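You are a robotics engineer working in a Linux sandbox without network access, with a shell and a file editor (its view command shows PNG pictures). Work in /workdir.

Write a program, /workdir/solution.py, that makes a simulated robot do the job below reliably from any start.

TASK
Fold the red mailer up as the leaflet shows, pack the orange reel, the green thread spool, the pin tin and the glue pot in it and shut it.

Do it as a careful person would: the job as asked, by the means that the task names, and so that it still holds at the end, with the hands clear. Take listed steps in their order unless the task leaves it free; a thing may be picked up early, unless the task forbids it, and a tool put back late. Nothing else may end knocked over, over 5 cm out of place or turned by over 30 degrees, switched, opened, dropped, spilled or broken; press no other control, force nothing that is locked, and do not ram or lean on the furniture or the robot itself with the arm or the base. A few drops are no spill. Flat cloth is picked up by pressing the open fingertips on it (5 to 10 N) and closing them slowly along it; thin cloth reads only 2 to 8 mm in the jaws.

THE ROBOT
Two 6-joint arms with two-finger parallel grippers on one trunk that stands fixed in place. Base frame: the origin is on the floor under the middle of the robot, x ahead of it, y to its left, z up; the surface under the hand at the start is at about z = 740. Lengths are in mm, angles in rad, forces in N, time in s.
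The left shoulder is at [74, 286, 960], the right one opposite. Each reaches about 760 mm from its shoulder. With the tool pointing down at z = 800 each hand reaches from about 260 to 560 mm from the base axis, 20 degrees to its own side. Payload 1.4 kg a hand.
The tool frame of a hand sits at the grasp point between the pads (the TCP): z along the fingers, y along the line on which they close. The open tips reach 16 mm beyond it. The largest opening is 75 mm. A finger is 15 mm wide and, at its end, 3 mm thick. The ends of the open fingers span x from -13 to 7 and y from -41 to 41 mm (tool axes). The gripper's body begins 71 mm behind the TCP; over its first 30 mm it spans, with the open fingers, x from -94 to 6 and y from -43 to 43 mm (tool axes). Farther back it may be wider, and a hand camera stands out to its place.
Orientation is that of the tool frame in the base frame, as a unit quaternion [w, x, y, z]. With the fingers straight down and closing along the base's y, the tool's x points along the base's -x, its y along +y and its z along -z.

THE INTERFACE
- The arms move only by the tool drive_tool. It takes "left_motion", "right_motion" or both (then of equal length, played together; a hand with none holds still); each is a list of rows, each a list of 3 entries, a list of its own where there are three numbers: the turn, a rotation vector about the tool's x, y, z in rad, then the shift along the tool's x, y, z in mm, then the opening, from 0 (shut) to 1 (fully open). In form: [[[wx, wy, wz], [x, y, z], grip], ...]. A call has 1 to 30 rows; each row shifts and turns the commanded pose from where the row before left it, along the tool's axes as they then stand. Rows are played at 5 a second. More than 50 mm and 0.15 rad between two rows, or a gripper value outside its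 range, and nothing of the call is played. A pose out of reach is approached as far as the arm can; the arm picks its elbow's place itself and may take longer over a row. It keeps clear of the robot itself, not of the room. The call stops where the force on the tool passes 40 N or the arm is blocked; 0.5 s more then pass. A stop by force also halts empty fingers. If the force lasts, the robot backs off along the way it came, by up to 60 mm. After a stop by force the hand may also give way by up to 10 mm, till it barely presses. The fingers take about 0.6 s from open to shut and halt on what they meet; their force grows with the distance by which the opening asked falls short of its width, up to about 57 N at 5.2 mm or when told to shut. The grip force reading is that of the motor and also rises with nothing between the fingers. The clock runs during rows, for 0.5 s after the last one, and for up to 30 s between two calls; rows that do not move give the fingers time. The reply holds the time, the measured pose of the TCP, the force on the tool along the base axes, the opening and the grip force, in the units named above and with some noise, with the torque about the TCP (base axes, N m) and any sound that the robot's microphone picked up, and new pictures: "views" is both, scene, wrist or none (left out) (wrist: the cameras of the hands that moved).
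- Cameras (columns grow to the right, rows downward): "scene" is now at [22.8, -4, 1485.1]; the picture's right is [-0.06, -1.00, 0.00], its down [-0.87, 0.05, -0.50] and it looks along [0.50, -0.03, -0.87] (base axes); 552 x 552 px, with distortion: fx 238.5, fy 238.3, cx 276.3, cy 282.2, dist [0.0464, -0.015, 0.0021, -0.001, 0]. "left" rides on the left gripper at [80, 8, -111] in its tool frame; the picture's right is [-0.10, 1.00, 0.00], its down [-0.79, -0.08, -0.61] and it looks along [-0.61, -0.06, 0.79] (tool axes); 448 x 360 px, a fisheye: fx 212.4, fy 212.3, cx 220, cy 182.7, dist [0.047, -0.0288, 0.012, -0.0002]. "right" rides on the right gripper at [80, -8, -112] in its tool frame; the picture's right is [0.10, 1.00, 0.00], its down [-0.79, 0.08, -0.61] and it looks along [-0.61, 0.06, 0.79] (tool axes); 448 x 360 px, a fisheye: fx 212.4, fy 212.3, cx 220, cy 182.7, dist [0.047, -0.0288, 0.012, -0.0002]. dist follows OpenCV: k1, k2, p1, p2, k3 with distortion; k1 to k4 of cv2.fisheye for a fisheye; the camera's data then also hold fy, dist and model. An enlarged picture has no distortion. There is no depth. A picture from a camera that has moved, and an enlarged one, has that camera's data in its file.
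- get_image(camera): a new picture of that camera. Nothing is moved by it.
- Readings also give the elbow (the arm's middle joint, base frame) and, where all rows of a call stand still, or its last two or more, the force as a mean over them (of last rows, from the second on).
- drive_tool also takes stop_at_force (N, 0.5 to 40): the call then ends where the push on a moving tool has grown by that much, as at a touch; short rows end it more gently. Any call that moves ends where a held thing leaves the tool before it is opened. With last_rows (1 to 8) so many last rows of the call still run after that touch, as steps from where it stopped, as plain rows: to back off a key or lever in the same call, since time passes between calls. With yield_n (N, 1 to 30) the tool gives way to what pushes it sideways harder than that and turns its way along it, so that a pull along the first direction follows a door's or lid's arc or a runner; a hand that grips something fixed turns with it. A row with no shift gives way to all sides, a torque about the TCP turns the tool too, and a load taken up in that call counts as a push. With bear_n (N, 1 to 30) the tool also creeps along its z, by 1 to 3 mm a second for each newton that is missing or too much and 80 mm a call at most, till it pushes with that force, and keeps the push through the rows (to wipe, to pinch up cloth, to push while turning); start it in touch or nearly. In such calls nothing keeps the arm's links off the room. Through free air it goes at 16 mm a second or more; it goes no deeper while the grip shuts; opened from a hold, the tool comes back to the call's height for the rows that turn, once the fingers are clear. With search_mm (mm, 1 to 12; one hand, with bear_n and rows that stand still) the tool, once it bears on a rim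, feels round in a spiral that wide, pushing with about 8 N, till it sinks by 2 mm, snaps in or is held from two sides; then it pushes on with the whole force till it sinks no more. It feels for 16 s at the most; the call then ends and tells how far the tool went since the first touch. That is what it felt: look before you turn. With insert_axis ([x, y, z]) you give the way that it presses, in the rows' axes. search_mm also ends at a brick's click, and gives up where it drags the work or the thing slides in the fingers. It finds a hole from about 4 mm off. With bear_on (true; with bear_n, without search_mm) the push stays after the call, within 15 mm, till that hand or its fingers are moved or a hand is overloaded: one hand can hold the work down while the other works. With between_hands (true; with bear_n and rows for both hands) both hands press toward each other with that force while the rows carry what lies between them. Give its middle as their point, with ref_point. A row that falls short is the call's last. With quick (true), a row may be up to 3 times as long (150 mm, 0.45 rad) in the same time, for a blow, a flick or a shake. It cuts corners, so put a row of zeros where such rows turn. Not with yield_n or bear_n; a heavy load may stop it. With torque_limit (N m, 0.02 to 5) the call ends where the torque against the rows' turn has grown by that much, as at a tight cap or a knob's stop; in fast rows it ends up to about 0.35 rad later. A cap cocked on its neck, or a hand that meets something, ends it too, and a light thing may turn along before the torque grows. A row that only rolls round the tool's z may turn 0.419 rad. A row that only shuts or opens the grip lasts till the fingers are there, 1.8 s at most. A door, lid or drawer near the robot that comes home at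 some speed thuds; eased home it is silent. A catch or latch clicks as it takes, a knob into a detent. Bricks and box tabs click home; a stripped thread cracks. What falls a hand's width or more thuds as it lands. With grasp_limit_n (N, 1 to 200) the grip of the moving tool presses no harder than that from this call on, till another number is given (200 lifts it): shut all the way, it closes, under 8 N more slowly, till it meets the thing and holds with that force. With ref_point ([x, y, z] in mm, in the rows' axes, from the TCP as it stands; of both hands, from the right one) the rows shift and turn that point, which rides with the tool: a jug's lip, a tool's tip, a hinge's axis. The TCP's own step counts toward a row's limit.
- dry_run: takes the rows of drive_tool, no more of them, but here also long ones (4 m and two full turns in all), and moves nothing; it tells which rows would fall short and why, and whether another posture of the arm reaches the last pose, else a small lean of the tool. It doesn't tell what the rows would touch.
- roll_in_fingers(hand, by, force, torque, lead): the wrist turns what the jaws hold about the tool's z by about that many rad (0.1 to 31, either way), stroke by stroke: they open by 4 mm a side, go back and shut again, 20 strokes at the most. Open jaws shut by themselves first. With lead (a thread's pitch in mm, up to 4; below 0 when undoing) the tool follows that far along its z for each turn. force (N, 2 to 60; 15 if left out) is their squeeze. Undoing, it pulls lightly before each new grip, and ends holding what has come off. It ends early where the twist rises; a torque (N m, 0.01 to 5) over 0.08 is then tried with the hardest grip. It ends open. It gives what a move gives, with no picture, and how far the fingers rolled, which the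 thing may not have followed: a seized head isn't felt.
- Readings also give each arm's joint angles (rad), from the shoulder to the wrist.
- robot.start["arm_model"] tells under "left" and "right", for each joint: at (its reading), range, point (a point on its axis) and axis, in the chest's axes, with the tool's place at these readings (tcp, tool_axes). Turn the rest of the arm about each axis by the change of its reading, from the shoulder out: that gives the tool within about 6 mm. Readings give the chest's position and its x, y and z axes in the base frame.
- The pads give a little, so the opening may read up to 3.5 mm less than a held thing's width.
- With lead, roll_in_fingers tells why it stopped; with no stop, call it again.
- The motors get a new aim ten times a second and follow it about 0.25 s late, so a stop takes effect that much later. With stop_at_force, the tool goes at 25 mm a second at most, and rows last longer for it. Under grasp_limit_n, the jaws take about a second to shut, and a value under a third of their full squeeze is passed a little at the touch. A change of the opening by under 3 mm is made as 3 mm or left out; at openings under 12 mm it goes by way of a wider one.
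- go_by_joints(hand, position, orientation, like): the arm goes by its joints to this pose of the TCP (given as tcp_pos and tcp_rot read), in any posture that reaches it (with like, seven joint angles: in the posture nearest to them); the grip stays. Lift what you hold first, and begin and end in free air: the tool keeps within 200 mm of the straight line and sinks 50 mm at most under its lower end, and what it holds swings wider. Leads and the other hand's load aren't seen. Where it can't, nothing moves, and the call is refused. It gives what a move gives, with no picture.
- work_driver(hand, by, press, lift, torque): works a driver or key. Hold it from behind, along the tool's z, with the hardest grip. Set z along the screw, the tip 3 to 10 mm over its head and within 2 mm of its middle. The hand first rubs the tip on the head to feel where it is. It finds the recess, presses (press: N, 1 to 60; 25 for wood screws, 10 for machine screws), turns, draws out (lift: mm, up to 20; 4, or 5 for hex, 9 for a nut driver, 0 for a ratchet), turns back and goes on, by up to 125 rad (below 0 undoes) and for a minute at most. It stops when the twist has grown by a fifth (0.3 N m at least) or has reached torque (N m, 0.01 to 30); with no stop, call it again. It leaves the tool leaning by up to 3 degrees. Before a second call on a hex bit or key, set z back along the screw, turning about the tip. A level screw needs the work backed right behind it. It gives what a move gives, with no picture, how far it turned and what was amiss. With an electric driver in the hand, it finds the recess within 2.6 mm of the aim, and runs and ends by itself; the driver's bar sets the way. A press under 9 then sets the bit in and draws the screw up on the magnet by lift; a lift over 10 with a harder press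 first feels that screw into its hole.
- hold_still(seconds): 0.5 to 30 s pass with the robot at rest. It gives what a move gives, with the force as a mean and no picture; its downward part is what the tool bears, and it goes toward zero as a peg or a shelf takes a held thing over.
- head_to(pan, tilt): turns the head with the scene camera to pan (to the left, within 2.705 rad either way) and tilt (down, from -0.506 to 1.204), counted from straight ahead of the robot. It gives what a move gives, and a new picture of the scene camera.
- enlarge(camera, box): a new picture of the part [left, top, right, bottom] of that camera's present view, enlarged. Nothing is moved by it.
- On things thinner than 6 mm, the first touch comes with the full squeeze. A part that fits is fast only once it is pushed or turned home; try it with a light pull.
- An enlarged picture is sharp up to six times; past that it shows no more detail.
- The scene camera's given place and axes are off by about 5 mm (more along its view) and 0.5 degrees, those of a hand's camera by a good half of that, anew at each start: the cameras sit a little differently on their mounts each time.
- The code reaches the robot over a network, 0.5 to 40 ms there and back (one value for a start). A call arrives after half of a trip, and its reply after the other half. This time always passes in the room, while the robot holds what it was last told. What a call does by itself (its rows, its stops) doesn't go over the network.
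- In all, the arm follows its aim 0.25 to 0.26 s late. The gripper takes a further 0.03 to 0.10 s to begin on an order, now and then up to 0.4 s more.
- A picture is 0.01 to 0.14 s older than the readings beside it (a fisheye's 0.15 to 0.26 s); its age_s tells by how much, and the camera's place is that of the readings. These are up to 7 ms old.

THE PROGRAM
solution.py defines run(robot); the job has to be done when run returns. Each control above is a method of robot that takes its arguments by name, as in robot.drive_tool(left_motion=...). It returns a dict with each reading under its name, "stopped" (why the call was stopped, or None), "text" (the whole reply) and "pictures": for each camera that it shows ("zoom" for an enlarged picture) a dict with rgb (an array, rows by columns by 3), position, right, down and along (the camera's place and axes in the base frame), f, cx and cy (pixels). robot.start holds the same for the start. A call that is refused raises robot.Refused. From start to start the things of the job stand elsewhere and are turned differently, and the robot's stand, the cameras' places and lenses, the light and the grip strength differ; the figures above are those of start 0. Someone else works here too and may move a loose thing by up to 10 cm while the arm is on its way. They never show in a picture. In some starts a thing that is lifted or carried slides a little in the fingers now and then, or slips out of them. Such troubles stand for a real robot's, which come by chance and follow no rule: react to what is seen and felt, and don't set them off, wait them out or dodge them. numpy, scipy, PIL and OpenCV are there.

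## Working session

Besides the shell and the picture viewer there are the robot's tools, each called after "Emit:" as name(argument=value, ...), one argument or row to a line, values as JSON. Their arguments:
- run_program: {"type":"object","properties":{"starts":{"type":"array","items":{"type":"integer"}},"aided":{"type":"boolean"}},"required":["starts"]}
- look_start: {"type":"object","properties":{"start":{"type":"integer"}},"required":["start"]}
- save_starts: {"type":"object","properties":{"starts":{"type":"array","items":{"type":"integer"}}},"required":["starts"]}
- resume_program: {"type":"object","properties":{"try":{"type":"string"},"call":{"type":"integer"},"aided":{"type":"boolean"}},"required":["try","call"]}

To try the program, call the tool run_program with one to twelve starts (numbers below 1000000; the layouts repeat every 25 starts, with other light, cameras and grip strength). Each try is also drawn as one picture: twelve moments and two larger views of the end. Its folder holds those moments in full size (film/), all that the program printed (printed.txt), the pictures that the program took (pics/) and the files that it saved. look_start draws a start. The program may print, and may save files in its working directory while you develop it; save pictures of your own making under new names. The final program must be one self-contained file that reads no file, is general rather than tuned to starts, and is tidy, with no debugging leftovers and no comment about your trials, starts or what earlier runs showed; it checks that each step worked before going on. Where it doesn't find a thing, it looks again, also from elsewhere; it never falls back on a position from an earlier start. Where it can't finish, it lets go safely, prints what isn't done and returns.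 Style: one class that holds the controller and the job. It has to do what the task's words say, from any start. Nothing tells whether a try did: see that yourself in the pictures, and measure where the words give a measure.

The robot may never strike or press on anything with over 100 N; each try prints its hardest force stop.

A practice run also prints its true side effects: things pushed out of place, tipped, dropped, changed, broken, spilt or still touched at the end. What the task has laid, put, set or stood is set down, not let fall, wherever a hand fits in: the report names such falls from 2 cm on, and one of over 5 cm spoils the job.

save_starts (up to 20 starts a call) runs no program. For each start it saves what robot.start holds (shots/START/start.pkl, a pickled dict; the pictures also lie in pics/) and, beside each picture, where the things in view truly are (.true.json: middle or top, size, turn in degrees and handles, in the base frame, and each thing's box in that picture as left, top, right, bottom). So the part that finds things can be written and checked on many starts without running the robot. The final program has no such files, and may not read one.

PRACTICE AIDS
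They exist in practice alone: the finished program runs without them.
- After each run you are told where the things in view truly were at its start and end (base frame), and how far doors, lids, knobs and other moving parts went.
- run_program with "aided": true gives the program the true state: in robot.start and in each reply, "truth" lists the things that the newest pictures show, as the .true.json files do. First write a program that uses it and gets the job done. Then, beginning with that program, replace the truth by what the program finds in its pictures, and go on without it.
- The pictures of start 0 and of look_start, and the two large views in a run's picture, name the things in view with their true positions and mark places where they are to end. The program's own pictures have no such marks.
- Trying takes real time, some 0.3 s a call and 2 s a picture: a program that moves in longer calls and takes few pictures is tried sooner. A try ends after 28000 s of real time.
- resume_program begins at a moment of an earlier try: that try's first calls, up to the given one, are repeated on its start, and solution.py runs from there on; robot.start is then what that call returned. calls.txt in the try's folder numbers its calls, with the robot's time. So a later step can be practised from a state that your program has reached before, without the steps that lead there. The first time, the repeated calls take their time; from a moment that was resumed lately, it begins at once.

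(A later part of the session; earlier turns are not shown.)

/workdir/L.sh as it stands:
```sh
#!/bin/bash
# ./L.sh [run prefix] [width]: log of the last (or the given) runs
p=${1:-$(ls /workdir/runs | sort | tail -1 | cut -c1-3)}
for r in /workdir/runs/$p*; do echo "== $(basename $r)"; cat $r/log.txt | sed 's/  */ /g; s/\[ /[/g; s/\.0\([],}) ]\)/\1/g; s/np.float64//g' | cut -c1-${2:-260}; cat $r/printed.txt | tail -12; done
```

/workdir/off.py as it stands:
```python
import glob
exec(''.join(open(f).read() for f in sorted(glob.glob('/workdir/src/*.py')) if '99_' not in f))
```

```bash
cd /workdir; cat src/30_ctrl.py src/50_blank.py
```

```text
class Setback(Exception):
    """A step did not go as planned."""


class MailerPacker:
    """Controller for the two soft arms, and the job itself."""

    def __init__(self, robot):
        self.robot = robot
        self.calls = 0  #DBG
        self.truth = {}  #DBG
        self.logfile = open('log.txt', 'w')  #DBG
        self.trace = []  #DBG
        self.arms = {hand: SimpleNamespace(model=arm_model(hand, np.zeros(18)), way=np.zeros(6), adrift=True)
                     for hand in HANDS}
        self.heard = ''
        self.load = None
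        self.read(robot.start)
        for hand, arm in self.arms.items():
            arm.command = arm.read
            self.take_over(hand)
        self.pose = None
        self.folds = dict(FLAT)
        self.head_error = np.zeros(6)
        self.head = None

    # ---------------------------------------------------------------- talking to the robot

    def log(self, *words):  #DBG
        print(f'#{self.calls}', *words, file=self.logfile, flush=True)  #DBG

    def read(self, reply):
        self.reply = reply
        for hand, arm in self.arms.items():
            if hand + '_tcp_pos' in reply:
                w, x, y, z = reply[hand + '_tcp_rot']
                arm.read = np.array(reply[hand + '_tcp_pos']), Rotation.from_quat([x, y, z, w]).as_matrix()
                arm.q = np.delete(reply[hand + '_joint angles'], 2)
                arm.force = np.array(reply[hand + '_contact_force'])
                arm.width = reply[hand + '_opening']
        for t in reply.get('truth') or []: self.truth[t['name']] = t  #DBG
        extra = [l for l in reply['text'].split('\n') if l.strip() and not l.startswith(('left_', 'right_', 'chest', 'head pan', 'clock', 'left joints allow', 'right joints allow', 'stops so far'))]  #DBG
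        if self.calls and (extra or reply.get('stopped')) and 'left_tcp_pos' in reply and 'cx and cy' not in reply['text']: self.log('!!', ' | '.join(extra)[:170])  #DBG
        return reply

    def call(self, name, **arguments):
        self.calls += 1  #DBG
        return self.read(getattr(self.robot, name)(**arguments))

    def true_pose(self, hand):
        arm = self.arms[hand]
        return true_pose(hand, arm.model, arm.q, arm.way, torques(hand, arm.q)[0])

    def fingertip(self, hand, finger=0):
        tcp, tool = self.true_pose(hand)
        return tcp + tool @ [0, finger * self.arms[hand].width / 2, TIP]

    def take_over(self, hand):
        """Plan on from where the arm is read to be."""
        arm = self.arms[hand]
        arm.goal = stop(self.fingertip(hand), self.true_pose(hand)[1], arm.width if arm.width > 3 else 0)
        arm.turning_point = self.posture(hand, arm.goal)[0]

    # ---------------------------------------------------------------- moving

    def posture(self, hand, goal):
        """True joint angles at a goal, and by how much they keep within their ranges."""
        model = self.arms[hand].model
        return joints_for(hand, model.seat.T @ (tcp_of(goal) - model.shift), model.seat.T @ goal.tool)

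    def command_for(self, hand, goal):
        """The pose to command so that the tool truly gets to the goal and pushes as the goal asks."""
        arm = self.arms[hand]
        q, margin = self.posture(hand, goal)
        self.worst = min(getattr(self, 'worst', 1), margin)  #DBG
        moved = np.abs(q - arm.turning_point) > 0.002
        arm.way = np.where(moved, np.sign(q - arm.turning_point), arm.way)
        arm.turning_point = np.where(moved, q, arm.turning_point)
        weight, load = torques(hand, q, goal.push)
        tcp, tool = chain(hand, q + load / STIFFNESS)[:2]
        load /= max(1, np.linalg.norm(tcp - tcp_of(goal)) / 115, np.linalg.norm(between(tool, goal.tool)) / 0.4)
        lag = (BACKLASH + FRICTION + LOAD_FRICTION * np.abs(weight - load)) * arm.way
        q = q - arm.model.zero - DROOP + lag + load / STIFFNESS - FLEX * (weight - load)
        arm.asked = np.clip(q, JOINT_MIN + 0.01, JOINT_MAX - 0.01)
        return chain(hand, arm.asked)[:2]

    def rows_for(self, paths):
        """Rows that take each hand through its goals, and for each row the number of its goal."""
        rows, numbers = {hand: [] for hand in paths}, []
        for number, goals in enumerate(zip(*paths.values())):
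            aims = {hand: self.command_for(hand, goal) for hand, goal in zip(paths, goals)}
            parts = 1 + int(max(max(np.linalg.norm(aim[0] - self.arms[hand].command[0]) / 49,
                                    np.linalg.norm(between(self.arms[hand].command[1], aim[1])) / 0.148)
                                for hand, aim in aims.items()))
            numbers += [number] * parts
            for hand, goal in zip(paths, goals):
                arm = self.arms[hand]
                (place, tool), aim = arm.command, aims[hand]
                twist, shift = between(tool, aim[1]) / parts, (aim[0] - place) / parts
                for _ in range(parts):
                    rows[hand].append([twist.tolist(), (tool.T @ shift).tolist(), goal.opening / OPEN])
                    tool = tool @ turn(twist)
                arm.command, arm.goal = aim, goal
        return rows, numbers

    def play(self, paths, rest=1, **options):
        """Send each hand through its goals, one row a goal. Card that slips from between the fingers is no mishap."""
        self.worst = 1  #DBG
        rows, numbers = self.rows_for(paths)
        if self.worst < 0: self.log('!! margin', list(paths), round(self.worst, 2))  #DBG
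        for hand_rows in rows.values():
            hand_rows += [[[0.0] * 3, [0.0] * 3, hand_rows[-1][2]]] * rest
        for first in range(0, len(hand_rows), 30):
            reply = self.call('drive_tool', **{hand + '_motion': rows[hand][first:first + 30] for hand in rows},
                              **options)
            self.heard += reply['text']
            if reply['stopped'] or 'out of reach' in reply['text']:
                break
        else:
            for hand in paths: a = self.arms[hand]; self.trace.append((self.calls, hand, a.asked, a.q, a.way, a.goal.push, a.force))  #DBG
            return
        idle = {hand: arm.goal for hand, arm in self.arms.items()}
        for hand in HANDS if reply['stopped'] else paths:
            self.arms[hand].command, self.arms[hand].adrift = self.arms[hand].read, True
            self.take_over(hand)
        if self.load or 'left the tool' not in (reply['stopped'] or ''):
            raise Setback(reply['stopped'] or 'a hand fell short of its way')
        row = first + int(re.search(r'stopped in row (\d+)', reply['text']).group(1))
        number = numbers[min(row, len(numbers) - 1)]
        self.move(4, rest=0, **{**idle, **{hand: path[number] for hand, path in paths.items()}})
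        self.play({hand: path[number:] for hand, path in paths.items()}, rest, **options)

    def move(self, step=20.0, rest=1, **ways):
        """Move hands in straight lines through waypoints, in step with each other; step is in mm a row."""
        ways = {hand: [self.arms[hand].goal] + (way if isinstance(way, list) else [way])
                for hand, way in ways.items()}
        paths = {hand: [] for hand in ways}
        for index in range(1, max(map(len, ways.values()))):
            legs = {hand: (way[min(index - 1, len(way) - 1)], way[min(index, len(way) - 1)])
                    for hand, way in ways.items()}
            length = max(max(np.linalg.norm(blend(first, second, 0).point - second.point),
                             120 * np.linalg.norm(between(first.tool, second.tool)),
                             2.5 * np.linalg.norm(second.push - first.push),
                             0.5 * abs(second.opening - first.opening)) for first, second in legs.values())
            count = max(1, int(np.ceil(length / step)))
            for hand, leg in legs.items():
                paths[hand] += [blend(*leg, (row + 1) / count) for row in range(count)]
        self.play(paths, rest)

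    def swing(self, rest=1, **goals):
        """Move hands to goals along straight lines in joint space; for free air."""
        ends = {hand: [self.posture(hand, goal)[0] for goal in (self.arms[hand].goal, goals[hand])] for hand in goals}
        count = 1 + int(max(np.abs((last - first) * [13, 13, 13, 9, 9, 8]).max() for first, last in ends.values()))
        paths = {hand: [] for hand in goals}
        for hand, (first, last) in ends.items():
            model = self.arms[hand].model
            for row in range(1, count):
                tcp, tool = chain(hand, first + (last - first) * row / count)[:2]
                paths[hand].append(stop(model.seat @ (tcp + TIP * tool[:, 2]) + model.shift, model.seat @ tool,
                                        goals[hand].opening))
            paths[hand].append(goals[hand])
        self.play(paths, rest)
        for hand in goals:
            if self.arms[hand].adrift:
                self.anchor(hand, goals[hand])

    def follow(self, hand, goals, step=5.0, limit=40.0):
        """Move a hand through goals against a resistance, aiming further each time by what it fell short."""
        lead = np.zeros(3)
        for goal in goals:
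            self.move(step, **{hand: self.altered(goal, lead, push=goal.push)})
            short = goal.point - self.fingertip(hand, goal.finger)
            if getattr(self, 'verbose', 0): self.log('  follow', spin(self.pose[2]).T @ -short, 'lead', spin(self.pose[2]).T @ lead, self.told())  #DBG
            lead = lead + 0.5 * short
            lead /= max(1, np.linalg.norm(lead) / limit)

    def anchor(self, hand, goal):
        """Tie the reckoned command to the robot's own again, at a goal in free air."""
        arm = self.arms[hand]
        arm.command, arm.goal, arm.adrift = self.command_for(hand, goal), goal, False
        x, y, z, w = Rotation.from_matrix(arm.command[1]).as_quat().tolist()
        self.call('go_by_joints', hand=hand, position=arm.command[0].tolist(), orientation=[w, x, y, z])

    def parked(self, hand):
        return stop([290, 520 * SIDE[hand], TABLE + 190], pointing(45 * SIDE[hand], 0))

    # ---------------------------------------------------------------- placing the hands

    def boxed(self, point, heading, tilt, roll, opening=0.0, push=(0, 0, 0), finger=0):
        """A waypoint given in the box frame."""
        return stop(self.at(point), pointing(self.pose[2] + heading, tilt, roll), opening,
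                    spin(self.pose[2]) @ push, finger)

    def reaching(self, hand, point, least_tilt, **options):
        """A waypoint with the hand leaning away from its shoulder, no more than its reach calls for."""
        heading = np.degrees(np.arctan2(point[1] - 300 * SIDE[hand], point[0] - 60))
        for tilt in range(least_tilt, 54, 2):
            goal = stop(point, pointing(heading, tilt), **options)
            if self.posture(hand, goal)[1] > 0.1:
                break
        return goal

    @staticmethod
    def altered(goal, shift=(0, 0, 0), **changes):
        return stop(**{**vars(goal), 'point': goal.point + shift, 'push': (0, 0, 0), **changes})

    def drawn_back(self, goal, by):
        return self.altered(goal, [0, 0, 25] - by * goal.tool[:, 2])

    def land(self, over=100, **goals):
        """Bring hands down on their goals, fingers first, gently, and let them push as the goals ask."""
        self.swing(rest=0, **{hand: self.drawn_back(goal, over) for hand, goal in goals.items()})
        self.move(15, rest=0, **{hand: self.altered(goal, (0, 0, 12)) for hand, goal in goals.items()})
        self.move(4, **{hand: [self.altered(goal), goal] for hand, goal in goals.items()})

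    def rise(self, *hands, by=100):
        """Ease off and draw hands back, up and out of the work."""
        self.move(10, rest=0, **{hand: self.altered(self.arms[hand].goal, (0, 0, 6)) for hand in hands})
        self.move(22, rest=0, **{hand: self.drawn_back(self.arms[hand].goal, by) for hand in hands})

    def stand_back(self, *hands):
        self.swing(**{hand: self.parked(hand) for hand in hands or HANDS})

    def where(self, hand, tag=''):  #DBG
        a = self.arms[hand]; B = spin(self.pose[2]).T; p = self.fingertip(hand, a.goal.finger)  #DBG
        self.log(tag, hand[0], B @ (p - self.at([0, 0, 0])), 'e', B @ (p - a.goal.point), 'F', B @ a.force, 'w', a.width, *(['dq', np.round(1000 * (a.q - a.asked)).astype(int)] if np.linalg.norm(p - a.goal.point) > 9 else []))  #DBG

    def checkpoint(self, name):  #DBG
        state = {k: v for k, v in vars(self).items() if k not in ('robot', 'logfile', 'view', 'reply', 'trace')}  #DBG
        state['head'] = SimpleNamespace(**{**vars(self.head), 'rgb': np.zeros((len(self.head.rgb), 1, 1), 'u1')})  #DBG
        pickle.dump(state, open(f'ck_{name}.pkl', 'wb')); self.log('== checkpoint', name)  #DBG

    def restore(self):  #DBG
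        import base64, zlib  #DBG
        vars(self).update(pickle.loads(zlib.decompress(base64.b64decode(STATE)))); self.read(self.robot.start); [setattr(a, 'adrift', False) for a in self.arms.values() if not hasattr(a, 'adrift')]  #DBG

    def peek(self, tag=''):  #DBG
        self.close_up(np.vstack(corners(self.pose, self.folds)), 10); self.log(tag, self.told())  #DBG

    # ---------------------------------------------------------------- sliding the flat blank

    def slide_blank(self, target):
        """Slide and turn the flat blank to a pose, in strokes, under a fingertip of each hand."""
        spots = np.array([(x, y, CARD) for x in range(-195, 196, 15) for y in range(-90, 256, 15)
                          if (abs(x) < 75 or 100 < abs(x) < 125 and y < 100 or abs(x) > 100 and abs(y) < 35)])
        for _ in range(9):
            wanted = np.r_[target[:2] - self.pose[:2], wrap(target[2] - self.pose[2])]
            if np.abs(wanted / [14, 20, 5]).max() < 1:
                return True
            stroke = wanted / np.ceil(np.abs(wanted / [150, 150, 65]).max())
            shares = np.linspace(0, 1, 7)
            tracks = np.array([spots @ axes.T + origin for axes, origin in
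                               (panel_frames(self.pose + share * stroke, FLAT)['floor'] for share in shares)])
            costs = [np.abs(tracks[..., :2] - [410, 110 * SIDE[hand]]).max(0) @ [1, 1]
                     + 1000 * (tracks[..., 0].min(0) < self.table_edge + 20) for hand in HANDS]
            apart = (tracks[:, :, None, 1] - tracks[:, None, :, 1]).min(0)
            chosen = np.unravel_index(np.argmin(costs[0][:, None] + costs[1] + 1000 * (apart < 170)), apart.shape)
            ways = {}
            for hand, spot in zip(HANDS, chosen):
                track = tracks[:, spot]
                drags = np.gradient(track, axis=0)
                drags *= 5.5 / (np.linalg.norm(drags, axis=1, keepdims=True) + 0.3)
                ways[hand] = [self.reaching(hand, point, 20, opening=0, push=drag + [0, 0, -7])
                              for point, drag in zip(track, drags)]
            self.land(**{hand: self.altered(way[0], push=(0, 0, -7)) for hand, way in ways.items()})
            self.move(8, **ways)
            for _ in range(2):
                lags = {hand: (way[-1].point - self.fingertip(hand)) * [1, 1, 0] for hand, way in ways.items()}
                if max(map(np.linalg.norm, lags.values())) > 6:
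                    self.move(4, **{hand: self.altered(self.arms[hand].goal, 0.8 * lag, push=ways[hand][-1].push)
                                    for hand, lag in lags.items()})
            self.pose = self.pose + stroke
            self.rise(*HANDS)
            self.stand_back()
            if not (self.survey() or self.find_blank()):
                return False
        return False
```

```bash
cd /workdir; cat src/20_vis.py src/40_see.py
```

```text
def camera(picture):
    """A picture with its camera as the robot gives it."""
    left, _, right = np.linalg.svd(np.column_stack([picture['right'], picture['down'], picture['along']]))
    return SimpleNamespace(rgb=picture['rgb'], place=np.array(picture['position'], float), axes=left @ right,
                           focal=np.array([picture['f'], picture.get('fy', picture['f'])]),
                           centre=np.array([picture['cx'], picture['cy']]),
                           dist=picture.get('dist'), fisheye=picture.get('model') == 'fisheye')


def placed(view, place, axes):
    return SimpleNamespace(**{**vars(view), 'place': place, 'axes': axes})


def nudged(view, change):
    """The view with its camera shifted (mm) and turned (rad) along the base axes."""
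    return placed(view, view.place + change[:3], turn(change[3:]) @ view.axes)


def project(view, points):
    local = (np.asarray(points, float) - view.place) @ view.axes
    if view.fisheye:
        radius = np.linalg.norm(local[..., :2], axis=-1, keepdims=True) + 1e-9
        angle = np.minimum(np.arctan2(radius, local[..., 2:]), 1.6)
        flat = local[..., :2] / radius * angle * np.polyval([*view.dist[::-1], 1], angle ** 2)
    else:
        flat = local[..., :2] / np.maximum(local[..., 2:], 1)
        if view.dist is not None:
            k1, k2, p1, p2, k3 = view.dist
            square = (flat ** 2).sum(-1, keepdims=True)
            flat = flat * (np.polyval([k3, k2, k1, 1], square) + 2 * flat @ [[p2], [p1]]) + square * [p2, p1]
    return view.centre + view.focal * flat


def ray(view, pixels):
    """Directions in the base frame in which the pixels look."""
    flat = (np.asarray(pixels, float) - view.centre) / view.focal
    if view.fisheye:
        radius = angle = np.linalg.norm(flat, axis=-1, keepdims=True) + 1e-9
        for _ in range(6):
            angle = radius / np.polyval([*view.dist[::-1], 1], angle ** 2)
        return np.concatenate([flat / radius * np.sin(angle), np.cos(angle)], -1) @ view.axes.T
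    for _ in range(1 if view.dist is None else 6):
        way = np.concatenate([flat, np.ones_like(flat[..., :1])], -1) @ view.axes.T
        flat = flat - (project(view, view.place + 100 * way) - pixels) / view.focal
    return way


def on_level(view, pixels, height):
    """The points at this height over the table that the pixels show."""
    way = ray(view, pixels)
    return view.place + way * (TABLE + height - view.place[2]) / np.minimum(way[..., 2:], -1e-6)


def sample(image, pixels):
    return cv2.remap(image, pixels[..., 0].astype('f4'), pixels[..., 1].astype('f4'), cv2.INTER_LINEAR)


def colours(view):
    """Warmth (log red/green), yellowness (log green/blue) and lightness of each pixel, less those of the table."""
    red, green, blue = np.log(cv2.GaussianBlur(view.rgb.astype('f4'), (0, 0), 0.7) + 2).transpose(2, 0, 1)
    tones = np.dstack([red - green, green - blue, green])
    table = (tones[..., 0] < 0.42) & (tones[..., 1] > 0.17) & (tones[..., 1] < 0.55) & (green > 3.5)
    tones -= np.median(tones[table], 0) if table.sum() > 500 else np.array([0.13, 0.32, 4.8], 'f4')
    view.tones = tones
    view.card = tones[..., 0] - 0.5 * tones[..., 1] > 0.4
    view.bare = ~view.card & (tones[..., 1] > -0.13) & (tones[..., 2] > -0.9)
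    return view


def card_outline(spacing=5.0):
    """Points along the edges of every panel, on both faces, each with a second point a little further along."""
    edges = {}
    for name, (_, _, outline) in PANELS.items():
        pairs = []
        for first, second in zip(outline, np.roll(outline, -1, 0)):
            length = np.linalg.norm(second - first)
            way = (second - first) / length
            for distance in np.linspace(3, length - 3, int(length / spacing)) if length > 12 else []:
                pairs += [[[*(first + (distance + ahead) * way), z] for ahead in (0, 1)] for z in (0, CARD)]
        edges[name] = np.array(pairs)
    return edges


EDGES = card_outline()


def edge_points(pose, folds):
    return np.vstack([EDGES[name] @ axes.T + origin for name, (axes, origin) in panel_frames(pose, folds).items()])


def corners(pose, folds, heights=(0, CARD)):
    """The corners of each panel's faces in the base frame."""
    return [np.insert(PANELS[name][2], 2, z, 1) @ axes.T + origin
            for name, (axes, origin) in panel_frames(pose, folds).items() for z in heights]


def silhouette(view, pose, folds, scale=1.0):
    """The mailer as it would show in the view, drawn at the given scale."""
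    mask = np.zeros([int(size * scale) for size in view.rgb.shape[:2]], 'u1')
    faces = corners(pose, folds)
    if view.fisheye:
        faces = [np.linspace(face, np.roll(face, -1, 0), 6, False, axis=1).reshape(-1, 3) for face in faces]
    pixels = np.round(8 * (scale * (project(view, np.vstack(faces)) + 0.5) - 0.5)).astype('i4')
    for face in np.split(pixels, np.cumsum([len(face) for face in faces])[:-1]):
        cv2.fillPoly(mask, [face], 1, shift=3)
    return mask


def rim_points(view, pose, folds):
    """Which edge points lie on the silhouette's rim; their pixels and outward normals."""
    pairs = project(view, edge_points(pose, folds))
    pixels, along = pairs[:, 0], pairs[:, 1] - pairs[:, 0]
    normals = along[:, ::-1] * [1, -1] / (np.linalg.norm(along, axis=1, keepdims=True) + 1e-9)
    mask = silhouette(view, pose, folds).astype('f4')
    cover = sample(mask, pixels[:, None] + np.array([[-6], [-2.5], [2.5], [6]]) * normals[:, None])
    behind, ahead = cover[:, :2].mean(1), cover[:, 2:].mean(1)
    normals *= np.sign(behind - ahead)[:, None]
    twin = np.arange(len(pixels)) ^ 1
    chosen = (np.abs(behind - ahead) > 0.95) & (((pixels - pixels[twin]) * normals).sum(1) >= 0)
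    return chosen, pixels[chosen], normals[chosen]


def find_edges(view, pixels, normals, reach):
    """Where card turns to bare table along these normals, and along which of them it does."""
    steps = np.arange(-reach - 4, reach + 4.01, 0.5)
    lines = pixels[:, None] + steps[None, :, None] * normals[:, None]
    card, bare = sample(view.card.astype('f4'), lines), sample(view.bare.astype('f4'), lines)
    light = sample(np.exp(view.tones[..., 2]), lines)
    rise = np.maximum(light[:, 5:-3] - light[:, 3:-5], 0)
    score = rise * (card[:, :-8] > 0.5) * (bare[:, 8:] > 0.5) * np.exp(-0.5 * (steps[4:-4] / reach) ** 2)
    weight = rise ** 2 * (np.abs(np.arange(rise.shape[1]) - score.argmax(1)[:, None]) <= 3) + 1e-9
    return pixels + (weight @ steps[4:-4] / weight.sum(1))[:, None] * normals, score.max(1) > 0


def fit_rim(scene_of, spread, reaches):
    """Changes, each about its spread at most, that lay the mailer's rim on the picture's.

    scene_of(changes) gives the view, the pose and the folds. Also tells how many rim points fit, and their share.
    """
    change = np.zeros(len(spread))
    for reach in reaches:
        view, pose, folds = scene_of(change)
        chosen, pixels, normals = rim_points(view, pose, folds)
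        if len(pixels) == 0:
            return change, 0, 0.0
        edges, found = find_edges(view, pixels, normals, reach)

        def misfit(trial):
            view, pose, folds = scene_of(trial)
            offsets = (project(view, edge_points(pose, folds)[chosen, 0]) - edges) * normals
            return np.r_[offsets[found].sum(1), trial / spread]

        result = least_squares(misfit, change, loss='soft_l1', f_scale=max(0.5, reach / 8), x_scale=spread,
                               max_nfev=8)
        change = result.x
    close = (np.abs(result.fun[:-len(spread)]) < 1.5).sum()
    return change, close, close / max(found.sum(), 1)


def find_apex(view, guess):
    """The top of the dark fingertip near a pixel of an enlarged hand picture."""
    left, top = np.maximum(guess.astype(int) - 45, 0)
    patch = cv2.GaussianBlur(view.rgb[top:top + 100, left:left + 90, 0].astype('f4'), (0, 0), 0.8)
    dark, light = np.percentile(patch[-15:], 10), np.median(patch[:40])
    _, labels, stats, _ = cv2.connectedComponentsWithStats((patch < (dark + light) / 2).astype('u1'))
    if light < 1.4 * dark or len(stats) < 2:
        return None
    rows, columns = np.nonzero(labels == 1 + stats[1:, cv2.CC_STAT_AREA].argmax())
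    return np.array([left + columns[rows <= rows.min() + 3].mean(), top + rows.min()]) if rows.min() > 2 else None


    # ---------------------------------------------------------------- seeing

    def at(self, point):
        """A point of the box frame in the base frame."""
        return spin(self.pose[2]) @ point + [self.pose[0], self.pose[1], TABLE]

    def overview(self):
        self.head = camera(self.call('get_image', camera='scene')['pictures']['scene'])
        return colours(nudged(self.head, self.head_error))

    def close_up(self, points, margin=20):
        """An enlarged picture from the head that takes in these points."""
        pixels = project(nudged(self.head, self.head_error), points)
        half = min(np.ptp(pixels, axis=0).max() / 2 + margin, 270)
        middle = np.clip((pixels.min(0) + pixels.max(0)) / 2, half, len(self.head.rgb) - half)
        box = [int(value) for value in (*(middle - half), *(middle + half))]
        picture = self.call('enlarge', camera='scene', box=box)['pictures']['zoom']
        return colours(nudged(camera(picture), self.head_error))

    def find_blank(self):
        """Find the flat blank anywhere on the table."""
        view = self.overview()
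        grid = np.stack(np.meshgrid(np.arange(60, 900, 4.0), np.arange(-700, 700, 4.0), [TABLE + CARD]), -1)[:, :, 0]
        card = (sample(view.card.astype('f4'), project(view, grid)) > 0.5).astype('u1')
        _, labels, stats, _ = cv2.connectedComponentsWithStats(card)
        if stats[1:, cv2.CC_STAT_AREA].max(initial=0) < 3000:
            return False
        middle = grid[labels == 1 + stats[1:, cv2.CC_STAT_AREA].argmax()].mean(0)
        poses = [np.r_[(middle - spin(yaw) @ [0, 57, 0])[:2], yaw] for yaw in range(-180, 180, 3)]
        self.pose = max(poses, key=lambda pose: (silhouette(view, pose, FLAT) * (view.card - 0.5)).sum())
        self.survey()
        return self.align_head()

    def align_head(self):
        """Correct the head camera so that its last picture shows the flat blank where it is known to lie."""
        change, count, share = fit_rim(lambda trial: (nudged(self.view, trial), self.pose, FLAT),
                                       np.array([8, 8, 8, 0.01, 0.01, 0.01]), (20, 10, 6, 4, 3))
        self.head_error = self.head_error + change
        self.log('head', self.head_error[:3], np.degrees(self.head_error[3:]), count, round(share, 2))  #DBG
        return count > 120 and share > 0.85

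    def survey(self, loose=None, view=None):
        """Look where the mailer is now, and how far the loose panels are folded, each within its given range.

        Tells whether that fits the picture well.
        """
        loose = loose or {}
        view = view or self.close_up(np.vstack(corners(self.pose, self.folds)), 30)
        evidence = cv2.resize(view.card.astype('f4') - view.bare, None, fx=0.25, fy=0.25, interpolation=cv2.INTER_AREA)
        ranges = np.array([50, 50, 25, *loose.values()], float)

        def state(change):
            folds = {**self.folds, **{name: self.folds[name] + part for name, part in zip(loose, change[3:])}}
            return self.pose + change[:3], folds

        def overlap(change):
            return (silhouette(view, *state(change), 0.25) * evidence).sum() - 10 * ((change / ranges) ** 2).sum()

        rough = np.zeros(len(ranges))
        for size in (1.0, 1.0, 0.4, 0.4, 0.15):
            for step in np.diag(ranges) * size / 5:
                rough = max((rough + count * step for count in range(-5, 6)), key=overlap)
        fine, count, share = fit_rim(lambda change: (view, *state(rough + change)), ranges / 5, (10, 6, 4, 3))
        self.pose, self.folds = state(rough + fine)
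        self.pose[2] = wrap(self.pose[2])
        self.view = view
        self.log('survey', self.pose, {k: round(float(self.folds[k])) for k in loose}, count, round(share, 2), self.told(loose))  #DBG
        return count > 60 and share > 0.7

    def told(self, names=()):  #DBG
        m = self.truth.get('red mailer')  #DBG
        return '' if not m else f"| true {m['centre'][:2]} {m['yaw']} t{m['tilt']} " + ' '.join(f"{''.join(w[0] + ('' if w[0] not in 'fl' else w[1]) for w in t['name'].split()[2:])}={t['now']:.0f}" for t in self.reply.get('truth') or [] if 'now' in t and abs(t['now']) > 1.5 and not any(w in t['name'] for w in getattr(self, 'mute', ())))  #DBG

    # ---------------------------------------------------------------- calibrating

    def viewpoint(self, hand, place, heading, tilt):
        """A goal at this place and lean, rolled so that the hand's camera sees the blank."""
        def merit(goal):
            sight = self.at([0, 50, 0]) - goal.point - goal.tool @ [80, 0, -127]
            return goal.tool @ [-0.45, 0, 0.89] @ sight / np.linalg.norm(sight) - 9 * (self.posture(hand, goal)[1] < 0.2)

        return max((stop(place, pointing(heading, tilt, roll)) for roll in range(-180, 180, 10)), key=merit)

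    def hand_view(self, hand, picture=None):
        """A picture from a hand, with its camera where it truly is."""
        arm = self.arms[hand]
        view = on_hand(camera(picture or self.call('get_image', camera=hand)['pictures'][hand]), arm.read, arm.model)
        tcp, tool = self.true_pose(hand)
        return colours(placed(view, tcp + tool @ view.place, tool @ view.axes))

    def sight_fingertips(self, hand):
        """The rays along which the hand's camera sees its open fingertips, in the tool frame as it is given."""
        picture = self.call('enlarge', camera=hand, box=[140, 110, 300, 240])['pictures']['zoom']
        view = on_hand(camera(picture), self.arms[hand].read, arm_model(hand, np.zeros(18)))
        apexes = [find_apex(view, project(view, APEX * [1, finger, 1])) for finger in (1, -1)]
        if all(apex is not None for apex in apexes):
            return view.place, ray(view, apexes) / np.linalg.norm(ray(view, apexes), axis=1, keepdims=True)

    def sight_blank(self, hand):
        """Where the hand's camera is, going by the blank in its picture."""
        arm = self.arms[hand]
        picture = self.call('get_image', camera=hand)['pictures'][hand]
        view = self.hand_view(hand, picture)
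        change, count, share = fit_rim(lambda trial: (nudged(view, trial), self.pose, FLAT),
                                       np.array([15, 15, 15, 0.1, 0.1, 0.1]), (36, 26, 16, 10, 6, 4, 3))
        if share < 0.95 or count < 120: self.log('sight', hand, change[:3], np.degrees(change[3:]), count, round(share, 2))  #DBG
        if count > 80 and share > 0.85:
            seen = nudged(view, change)
            return SimpleNamespace(q=arm.q, way=arm.way, weight=torques(hand, arm.q)[0], read=arm.read,
                                   given=camera(picture), place=seen.place, axes=seen.axes)

    def fit_arms(self, sights, tips):
        """Fit both arms, their cameras' mounts and the blank's pose to what the hands have seen."""
        spread = np.r_[ARM_SPREAD, ARM_SPREAD, 8, 8, 0.7]
        pivot = self.at([0, 0, 0])

        def misfit(figures):
            parts, blank = [figures / spread], spin(figures[38])
            for hand, own in zip(HANDS, np.split(figures[:36], 2)):
                model = arm_model(hand, own)
                for place, rays in tips[hand]:
                    offsets = APEX * [[1, 1, 1], [1, -1, 1]] - place - model.mount_shift
                    parts.append(np.cross(offsets, rays @ model.mount_turn.T).ravel() / 0.25)
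                for sight in sights[hand]:
                    tcp, tool = true_pose(hand, model, sight.q, sight.way, sight.weight)
                    mount = on_hand(sight.given, sight.read, model)
                    seen_tool = blank @ sight.axes @ mount.axes.T
                    seen_tcp = pivot + blank @ (sight.place - pivot) + [*figures[36:38], 0] - seen_tool @ mount.place
                    parts += [seen_tcp - tcp, 200 * between(tool, seen_tool)]
            return np.concatenate(parts)

        result = least_squares(misfit, np.zeros(39), loss='soft_l1', f_scale=2, x_scale=spread, max_nfev=12)
        for hand, own in zip(HANDS, np.split(result.x[:36], 2)):
            self.arms[hand].model = arm_model(hand, own)
            self.take_over(hand)
        self.figures = result.x  #DBG
        return result.x[36:], np.sqrt(np.mean(result.fun[39:] ** 2))

    def calibrate(self):
        """Learn the errors of both arms and of all cameras from pictures of the flat blank."""
        sights, tips = {hand: [] for hand in HANDS}, {hand: [] for hand in HANDS}
        for hand in HANDS:
            side = SIDE[hand]
            for index, (x, y, z, heading, tilt) in enumerate(VIEWPOINTS):
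                place = [x, side * y + 0.5 * self.pose[1], TABLE + z]
                self.swing(rest=2, **{hand: self.viewpoint(hand, place, side * heading, tilt)})
                sights[hand] += filter(None, [self.sight_blank(hand)])
                if len(tips[hand]) < 2:
                    tips[hand] += filter(None, [self.sight_fingertips(hand)])
                if index in (0, 2) and sights[hand]:
                    self.fit_arms(sights, tips)
            self.swing(**{hand: self.parked(hand)})
        if min(map(len, sights.values())) < 5 or not all(tips.values()):
            return False
        before = self.pose
        if not self.survey() or np.abs(self.pose - before).max() > 1.5:
            return False
        correction, error = self.fit_arms(sights, tips)
        self.pose = before + correction
        for k in (0, 18): self.log('arm', np.degrees(self.figures[k:k + 6]), self.figures[k + 6:k + 9], np.degrees(self.figures[k + 9:k + 12]), self.figures[k + 12:k + 15])  #DBG
        self.log('calibrated', self.pose, 'error', round(error, 2))  #DBG
        return self.align_head() and error < 2
```

```bash
cd /workdir; cat dry.py; cat ex/p1.py; ls ex; cat mont.py
```

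```text
exec(open('/workdir/off.py').read())
import inspect
from scipy.spatial import cKDTree
def slab(sections, n=6):
    """sections: (z, x0, x1, y0, y1); surface samples"""
    pts=[]
    for a,b in zip(sections,sections[1:]):
        for t in np.linspace(0,1,int(abs(b[0]-a[0])/n)+2):
            z,x0,x1,y0,y1=np.array(a)+t*(np.array(b)-np.array(a))
            xs=np.linspace(x0,x1,int((x1-x0)/n)+2); ys=np.linspace(y0,y1,int(abs(y1-y0)/n)+2)
            pts+=[(x,y,z) for x in xs for y in (y0,y1)]+[(x,y,z) for y in ys for x in (x0,x1)]
    return np.array(pts)
FING=np.vstack([slab([(16,-3,7,0,3),(0,-13,7,0,6),(-30,-45,7,0,10),(-60,-85,6,0,8)]),slab([(0,-8,4,0,6),(-55,-30,4,0,36),(-70,-30,4,0,36)])])
BODY=slab([(-71,-94,6,-43,43),(-101,-94,6,-43,43)],8)
CAM=np.vstack([slab([(-105,72,100,-20,20),(-135,72,100,-20,20)],8),np.linspace((-20,0,-125),(70,0,-115),12)])
def rod(a,b,r):
    d=(b-a)/np.linalg.norm(b-a); u=np.cross(d,[.3,.5,.81]); u/=np.linalg.norm(u); v=np.cross(d,u)
    t=np.linspace(0,2*np.pi,20,False)
    return (np.linspace(a,b,int(np.linalg.norm(b-a)/12)+2)[:,None]+r*(np.cos(t)[:,None]*u+np.sin(t)[:,None]*v)).reshape(-1,3)
def hull(hand,goal):
    q,m=joints_for(hand,tcp_of(goal),goal.tool); tcp,tool,P,A=chain(hand,q); tcp,tool=tcp_of(goal),goal.tool
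    f=np.vstack([(FING+[0,goal.opening/2,0])*[1,s,1] for s in (1,-1)])
    W=lambda p:p@tool.T+tcp
    return m,q,{'finger':W(f[f[:,2]<-8]),'body':W(BODY),'cam':W(CAM),
      'wrist':np.vstack([rod(W(np.array([-44,0,-101.])),P[4],30),rod(P[4]-38*A[4]*SIDE[hand],P[4]+98*A[4]*SIDE[hand],33),rod(P[3]+20*A[4]*SIDE[hand],P[4]+70*A[4]*SIDE[hand],25),rod(P[3]-40*A[3],P[3]+40*A[3],34)]),'fore':rod(P[2],P[3],36)}
def gaps(pts,pose,folds):
    out={}
    for name,(axes,origin) in panel_frames(pose,folds).items():
        l=(pts-origin)@axes; o=cv2.convexHull(PANELS[name][2].astype('f4'))[:,0]; e=np.roll(o,-1,0)-o
        n=e[:,::-1]*[1,-1]/np.linalg.norm(e,axis=1,keepdims=True); n*=-np.sign(((o.mean(0)-o)*n).sum(1))[:,None]
        d=np.maximum((l[:,:2]@n.T-(o*n).sum(1)).max(1),0)
        out[name]=np.hypot(d,np.maximum(np.abs(l[:,2]-1.5)-1.5,0)).min()
    out['table']=pts[:,2].min()-TABLE
    return out
def nm(k): return k if isinstance(k,str) else k[0]+'+-'[k[1]<0]
class Dry(MailerPacker):
    limit=8; skip=('floor',)
    def __init__(s,pose,**folds):
        s.reply={h+"_gripper_force":0 for h in HANDS}; s.calls=0; s.truth={}; s.heard=''; s.table_edge=300
        s.arms={h:SimpleNamespace(model=SimpleNamespace(seat=np.eye(3),shift=np.zeros(3)),goal=s.parked(h),width=3,adrift=False,force=np.zeros(3)) for h in HANDS}
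        s.pose=np.array(pose,float); s.folds=dict(FLAT)
        for k in s.folds:
            n=(k if isinstance(k,str) else k[0]).split()[-1]
            if n in folds: s.folds[k]=folds[n]
    def log(s,*a): pass
    def told(s,*a): return ''
    def survey(s,*a,**k): return True
    def peek(s,*a): pass
    def where(s,*a): pass
    def checkpoint(s,*a): pass
    def call(s,*a,**k): return {}
    def fingertip(s,h,finger=0):
        g=s.arms[h].goal; return tcp_of(g)+g.tool@[0,finger*g.opening/2,TIP]
    def polar(s,*a,**k): return 45,58
    def check(s,h,g,worst):
        m,q,parts=hull(h,g)
        if m<worst.get(h[0]+'m',(9,))[0]: worst[h[0]+'m']=(m,int(np.minimum(q-JOINT_MIN,JOINT_MAX-q).argmin())+1)
        for p,pts in parts.items():
            for k,d in gaps(pts,s.pose,s.folds).items():
                if d<(s.limit if not s.swinging else 22) and k not in s.skip: key=f'{h[0]}.{p}/{nm(k)}'; worst[key]=min(worst.get(key,99),round(d))
        return np.vstack(list(parts.values()))
    def play(s,paths,rest=1,**o):
        worst={}; s.swinging=inspect.stack()[1].function=='swing'
        for goals in zip(*paths.values()):
            for h,g in zip(paths,goals): s.arms[h].goal=g
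            P={h:s.check(h,s.arms[h].goal,worst if h in paths else {}) for h in HANDS}
            d=cKDTree(P['left']).query(P['right'],distance_upper_bound=30)[0].min()
            if d<25: worst['arms']=min(worst.get('arms',99),round(d))
        fr=[f for f in inspect.stack()[1:] if f.function not in ('move','swing','play','land','rise','stand_back','follow')][0]
        ms={k:f'{v[0]:.2f}(j{v[1]})' for k,v in worst.items() if k in('lm','rm') and v[0]<0.1}
        rest={k:v for k,v in worst.items() if k not in('lm','rm')}
        if ms or rest: print(fr.function,fr.lineno,inspect.stack()[1].function,ms or '',str(rest).replace("'",''))
        return True
import itertools
def search(j,hand,states,grid,skip=(),top=6,need=0.15):
    """states(**p) yields (goal, folds-update); prints the best parameter sets by least clearance"""
    res=[]
    for vals in itertools.product(*grid.values()):
        p=dict(zip(grid,vals)); S=list(states(**p)); m=min(joints_for(hand,tcp_of(g),g.tool)[1] for g,_ in S)
        if m<need: continue
        w=(99,'')
        for i,(g,f) in enumerate(S):
            parts=hull(hand,g)[2]; parts.pop('fore')
            for n,pts in parts.items():
                for k,d in gaps(pts,j.pose,{**j.folds,**f}).items():
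                    if (n,k) not in skip and d<w[0]: w=(d,f'{n}/{nm(k)}@{i}')
            if len(res)>top and w[0]<res[top][0]: break
        res.append((round(float(w[0]),1),round(float(m),2),w[1],p)); res.sort(key=lambda r:-r[0])
    for r in res[:top]: print(r)

def overlay(png,items,out='/workdir/pics/m1.png',zoom=2):
    import json; from PIL import Image
    p=json.load(open(png[:-4]+'.json')); p['rgb']=np.array(Image.open(png).convert('RGB')); v=camera(p)
    im=cv2.resize((255*(p['rgb']/255)**.6).astype('u1'),None,fx=zoom,fy=zoom)
    for h,g in items:
        for c,pts in zip([(255,255,0),(0,255,0),(0,255,255),(255,0,255),(0,0,255)],hull(h,g)[2].values()):
            for u in project(v,pts)[::2]*zoom: cv2.circle(im,tuple(u.astype(int).tolist()),1,c,-1)
    Image.fromarray(im).save(out)

def run(robot):
    j=MailerPacker(robot); j.restore()
    try:
        j.turn_ears('right'); j.turn_ears('left'); j.checkpoint('ears'); j.mute=('left',); j.verbose=1
        j.roll_side('right'); j.checkpoint('side1')
    except Setback as e: j.peek()
c1.py
c2.py
d1.py
p1.py
p2.py
import sys,glob,os
from PIL import Image,ImageDraw
# usage: mont.py run pattern[,pattern] cols size
run=sorted(glob.glob('/workdir/runs/*'))[-1] if sys.argv[1]=='last' else sorted(glob.glob('/workdir/runs/'+sys.argv[1]+'*'))[-1]
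fs=sorted(sum([glob.glob(run+'/pics/'+p+'.png')+glob.glob(run+'/'+p+'.png') for p in sys.argv[2].split(',')],[]))
cols=int(sys.argv[3]); S=int(sys.argv[4])
if len(sys.argv)>5: fs=eval('fs['+sys.argv[5]+']')
ims=[Image.open(f).convert('RGB') for f in fs]
H=max(int(m.size[1]*S/m.size[0]) for m in ims)
W=Image.new('RGB',(S*cols,H*((len(fs)+cols-1)//cols)))
for i,(f,m) in enumerate(zip(fs,ims)):
    m=m.resize((S,int(m.size[1]*S/m.size[0])),Image.LANCZOS).point(lambda v:int(255*(v/255)**0.7))
    ImageDraw.Draw(m).text((3,3),os.path.basename(f)[:-4],fill=(0,255,255))
    W.paste(m,((i%cols)*S,(i//cols)*H))
W.save('/workdir/pics/m1.png'); print(run,len(fs),W.size)
```

```bash
cd /workdir; ./L.sh 043 230 | tail -60; ls pics; ls runs/043_start24 runs/043_start24/pics | head -60
```

```text
== 043_start24
#165 hold l [-34.4 0.5 3.1] e [-4.4 -9.5 0.1] F [-0.2 -0.6 24.5] w 0 dq [11 -137 -70 -130 96 5]
#166 survey [408.2 3.7 -90. ] {} 193 0.82 | true [407, 4] -90 t0 frw=88 bw=86 lefre=-20 lebe=-36 rfre=-21
#179 ear r [61.1 38.4 18.1] e [-1.9 5.5 3.5] F [3.6 -5.3 4.3] w 0.0
#180 | true [408, 4] -90 t0 rbe=152 frw=88 bw=80 rfre=-21 lefre=-20 lebe=-36
#194 ear r [61.8 -35.3 17. ] e [-1.1 -2. 0.1] F [1. 3.8 -2.9] w 0.0
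#195 | true [408, 4] -90 t0 rfre=152 frw=83 bw=80 rbe=75 lefre=-20 lebe=-36
#201 survey [408.4 3.4 -90.2] {} 190 0.79 | true [408, 4] -90 t0 lefre=-20
#206 hold r [35.4 3.9 0.7] e [5.4 -6.1 -2.3] F [1.2 -2.5 25.2] w 0.0
#207 survey [408.3 3.4 -90.2] {} 164 0.83 | true [408, 4] -90 t0 bw=80 frw=83 rfre=81 rbe=62
#220 ear l [-60.9 40.1 20.6] e [0.8 3.7 7.8] F [-2.9 -4.6 6.5] w 0.0
#221 | true [408, 4] -90 t0 lebe=155 bw=80 frw=83 rfre=81 rbe=62 lefre=-20
#235 ear l [-62.1 -36.6 16.5] e [0.4 -5.6 0.5] F [-1.9 5.3 -4.8] w 0.0
#236 | true [408, 4] -90 t0 lefre=155 bw=80 frw=84 rfre=81 lebe=80 rbe=62
#242 survey [408.4 3.8 -90. ] {} 198 0.91 | true [408, 4] -90 t0 
#242 == checkpoint ears
#247 hold l [-46.9 -0.5 2. ] e [-0.9 -10.5 -1. ] F [-1. -1.8 25. ] w 0 dq [4 -133 -61 -144 117 -6]
#248 survey [408.8 3.3 -90. ] {} 162 0.92 | true [408, 4] -90 t0 frw=84 bw=78 rfre=81
#254 pry 15 55.1| true [409, 4] -90 t0 riw=8 rwt=8 frw=84 bw=78 rbe=62 r [212.2 0.8 16.5] e [-1.6 0.8 2.9] F [12.2 -0.6 -2.3] w 25.0
#255 pry 36 54.7| true [409, 4] -90 t0 riw=18 rwt=15 frw=84 bw=78 rbe=62 r [203.5 1.2 33.8] e [-4.8 1.2 5.3] F [8.9 -1.4 -0.3] w 24.6
#257 | true [409, 4] -90 t0 riw=5 frw=84 bw=78 rbe=62
#260 up r [89.7 -1.8 106. ] e [-0. 3.2 2. ] F [2.6 0.5 5.2] w 65.6
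#261 | true [410, 5] -89 t0 riw=14 rwt=12 row=84 rfre=88 frw=83 bw=77 rbe=88
#262 follow [-4. 0.1 1.9] lead [0. 0. 0.] | true [410, 5] -89 t0 rwt=14 riw=17 row=90 rfre=90 frw=83 rbe=90 bw=77
#263 follow [-2. -0.6 0.1] lead [2. -0.1 -0.9] | true [410, 5] -89 t0 rwt=22 riw=23 row=91 rfre=96 rbe=93 frw=83 bw=77
#264 follow [0.5 0.2 -0.1] lead [3. 0.2 -1. ] | true [410, 5] -89 t0 rwt=38 riw=23 row=91 rfre=96 rbe=94 frw=83 bw=77
#265 follow [2.6 -0.2 -3.1] lead [2.7 0.1 -0.9] | true [410, 4] -89 t0 rwt=59 row=91 rfre=97 riw=23 rbe=97 frw=83 bw=77
#266 follow [3.3 0.2 -2.7] lead [1.5 0.2 0.6] | true [410, 4] -89 t0 row=91 rwt=66 rfre=96 riw=35 rbe=99 frw=83 bw=78
#266 over r [51.7 -4.8 58.8] e [1.9 -0. -3.4] F [3.6 -2.8 6.5] w 65.8
#267 | true [410, 4] -89 t0 row=91 rwt=66 rfre=96 riw=35 rbe=99 frw=83 bw=78
#267 == checkpoint over
#268 pinch 1.2 | true [410, 4] -89 t0 row=90 riw=55 rwt=65 rfre=90 rbe=96 frw=83 bw=78 r [95. -3.1 17.1] e [0. 1.9 0.1] F [2.9 -1.3 -3. ] w 54.6
#269 pinch 0.9 | true [410, 4] -89 t0 riw=70 row=89 rfre=89 rwt=64 rbe=92 frw=83 bw=79 r [95.5 -2.7 17.5] e [0.5 2.3 0.5] F [0.6 -1.5 -4.2] w 46.1
#270 pinch 1.2 | true [410, 4] -89 t0 riw=91 row=88 rfre=89 rwt=59 rbe=89 frw=83 bw=79 r [95.1 -2. 19. ] e [0.1 3. 2. ] F [4. -5.6 3. ] w 32.6
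#271 pinch 4.1 | true [410, 4] -89 t0 riw=106 row=89 rfre=89 rwt=57 rbe=89 frw=83 bw=80 r [93.7 -1. 20.1] e [-1.3 4. 3.1] F [4.3 -5.4 4.4] w 22.6
#272 !! stopped in row 3 (right hand): the held thing left the tool; the commanded pose is now the measured one
#274 pinch 1.6 | true [410, 4] -89 t0 riw=116 row=90 rfre=90 rwt=56 rbe=90 frw=83 bw=81 r [93.8 -2.3 19.9] e [-1.2 2.7 2.9] F [0.1 0.7 3.3] w 15.2
#275 pinch 2.4 | true [410, 4] -89 t0 row=90 riw=119 rfre=90 rwt=58 rbe=90 frw=83 bw=81 r [93.8 -2.8 18.5] e [-1.2 2.2 1.5] F [-2.8 -0.8 4.5] w 11.7
#276 drag 3.7 | true [410, 4] -89 t0 row=90 riw=119 rfre=90 rwt=59 rbe=90 frw=83 bw=81 r [95.1 -4.7 6.3] e [0.1 0.3 -3.7] F [-1.9 0.9 6.9] w 11.8
#277 open 0.8 | true [410, 4] -89 t0 row=90 riw=116 rfre=90 rwt=56 rbe=90 frw=83 bw=82 r [94.2 -6.1 9.5] e [-0.8 -1.1 -2.5] F [0.5 -0.3 -4.2] w 16.2
#278 open 1 | true [410, 4] -89 t0 row=90 riw=111 rfre=89 rwt=55 rbe=89 frw=83 bw=82 r [94.1 -5.4 11.5] e [-0.9 -0.4 -0.5] F [1.1 0.1 -0.7] w 22.2
#279 open 0.3 | true [410, 4] -89 t0 riw=106 row=89 rfre=89 rwt=52 rbe=89 frw=83 bw=82 r [94.9 -4. 13.5] e [-0.1 1. 1.5] F [5.1 -5.1 2.3] w 30.4
#280 opened r [95. -5.5 15. ] e [-7. -0.5 -2. ] F [-5.7 4.3 -0.5] w 30.4
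#281 | true [410, 4] -89 t0 riw=106 row=89 rfre=89 rwt=50 rbe=89 frw=83 bw=82
#281 == checkpoint caught
#291 | true [410, 5] -89 t0 rwt=35
#291 == checkpoint side1
m1.png
runs/043_start24:
calls.txt
ck_caught.pkl
ck_ears.pkl
ck_over.pkl
ck_side1.pkl
film
film.png
log.txt
pics
printed.txt
solution.py

runs/043_start24/pics:
195_zoom.json
195_zoom.png
202_zoom.json
202_zoom.png
217_zoom.json
217_zoom.png
233_zoom.json
233_zoom.png
240_zoom.json
240_zoom.png
247_zoom.json
247_zoom.png
262_zoom.json
262_zoom.png
278_zoom.json
278_zoom.png
284_zoom.json
284_zoom.png
291_zoom.json
291_zoom.png
300_zoom.json
300_zoom.png
305_zoom.json
305_zoom.png
311_zoom.json
311_zoom.png
326_zoom.json
326_zoom.png
336_zoom.json
336_zoom.png
```

```bash
cd /workdir; python3 mont.py 043 '*_zoom' 4 400 '-8:'
```

```text
/workdir/runs/043_start24 8 (1600, 800)
```

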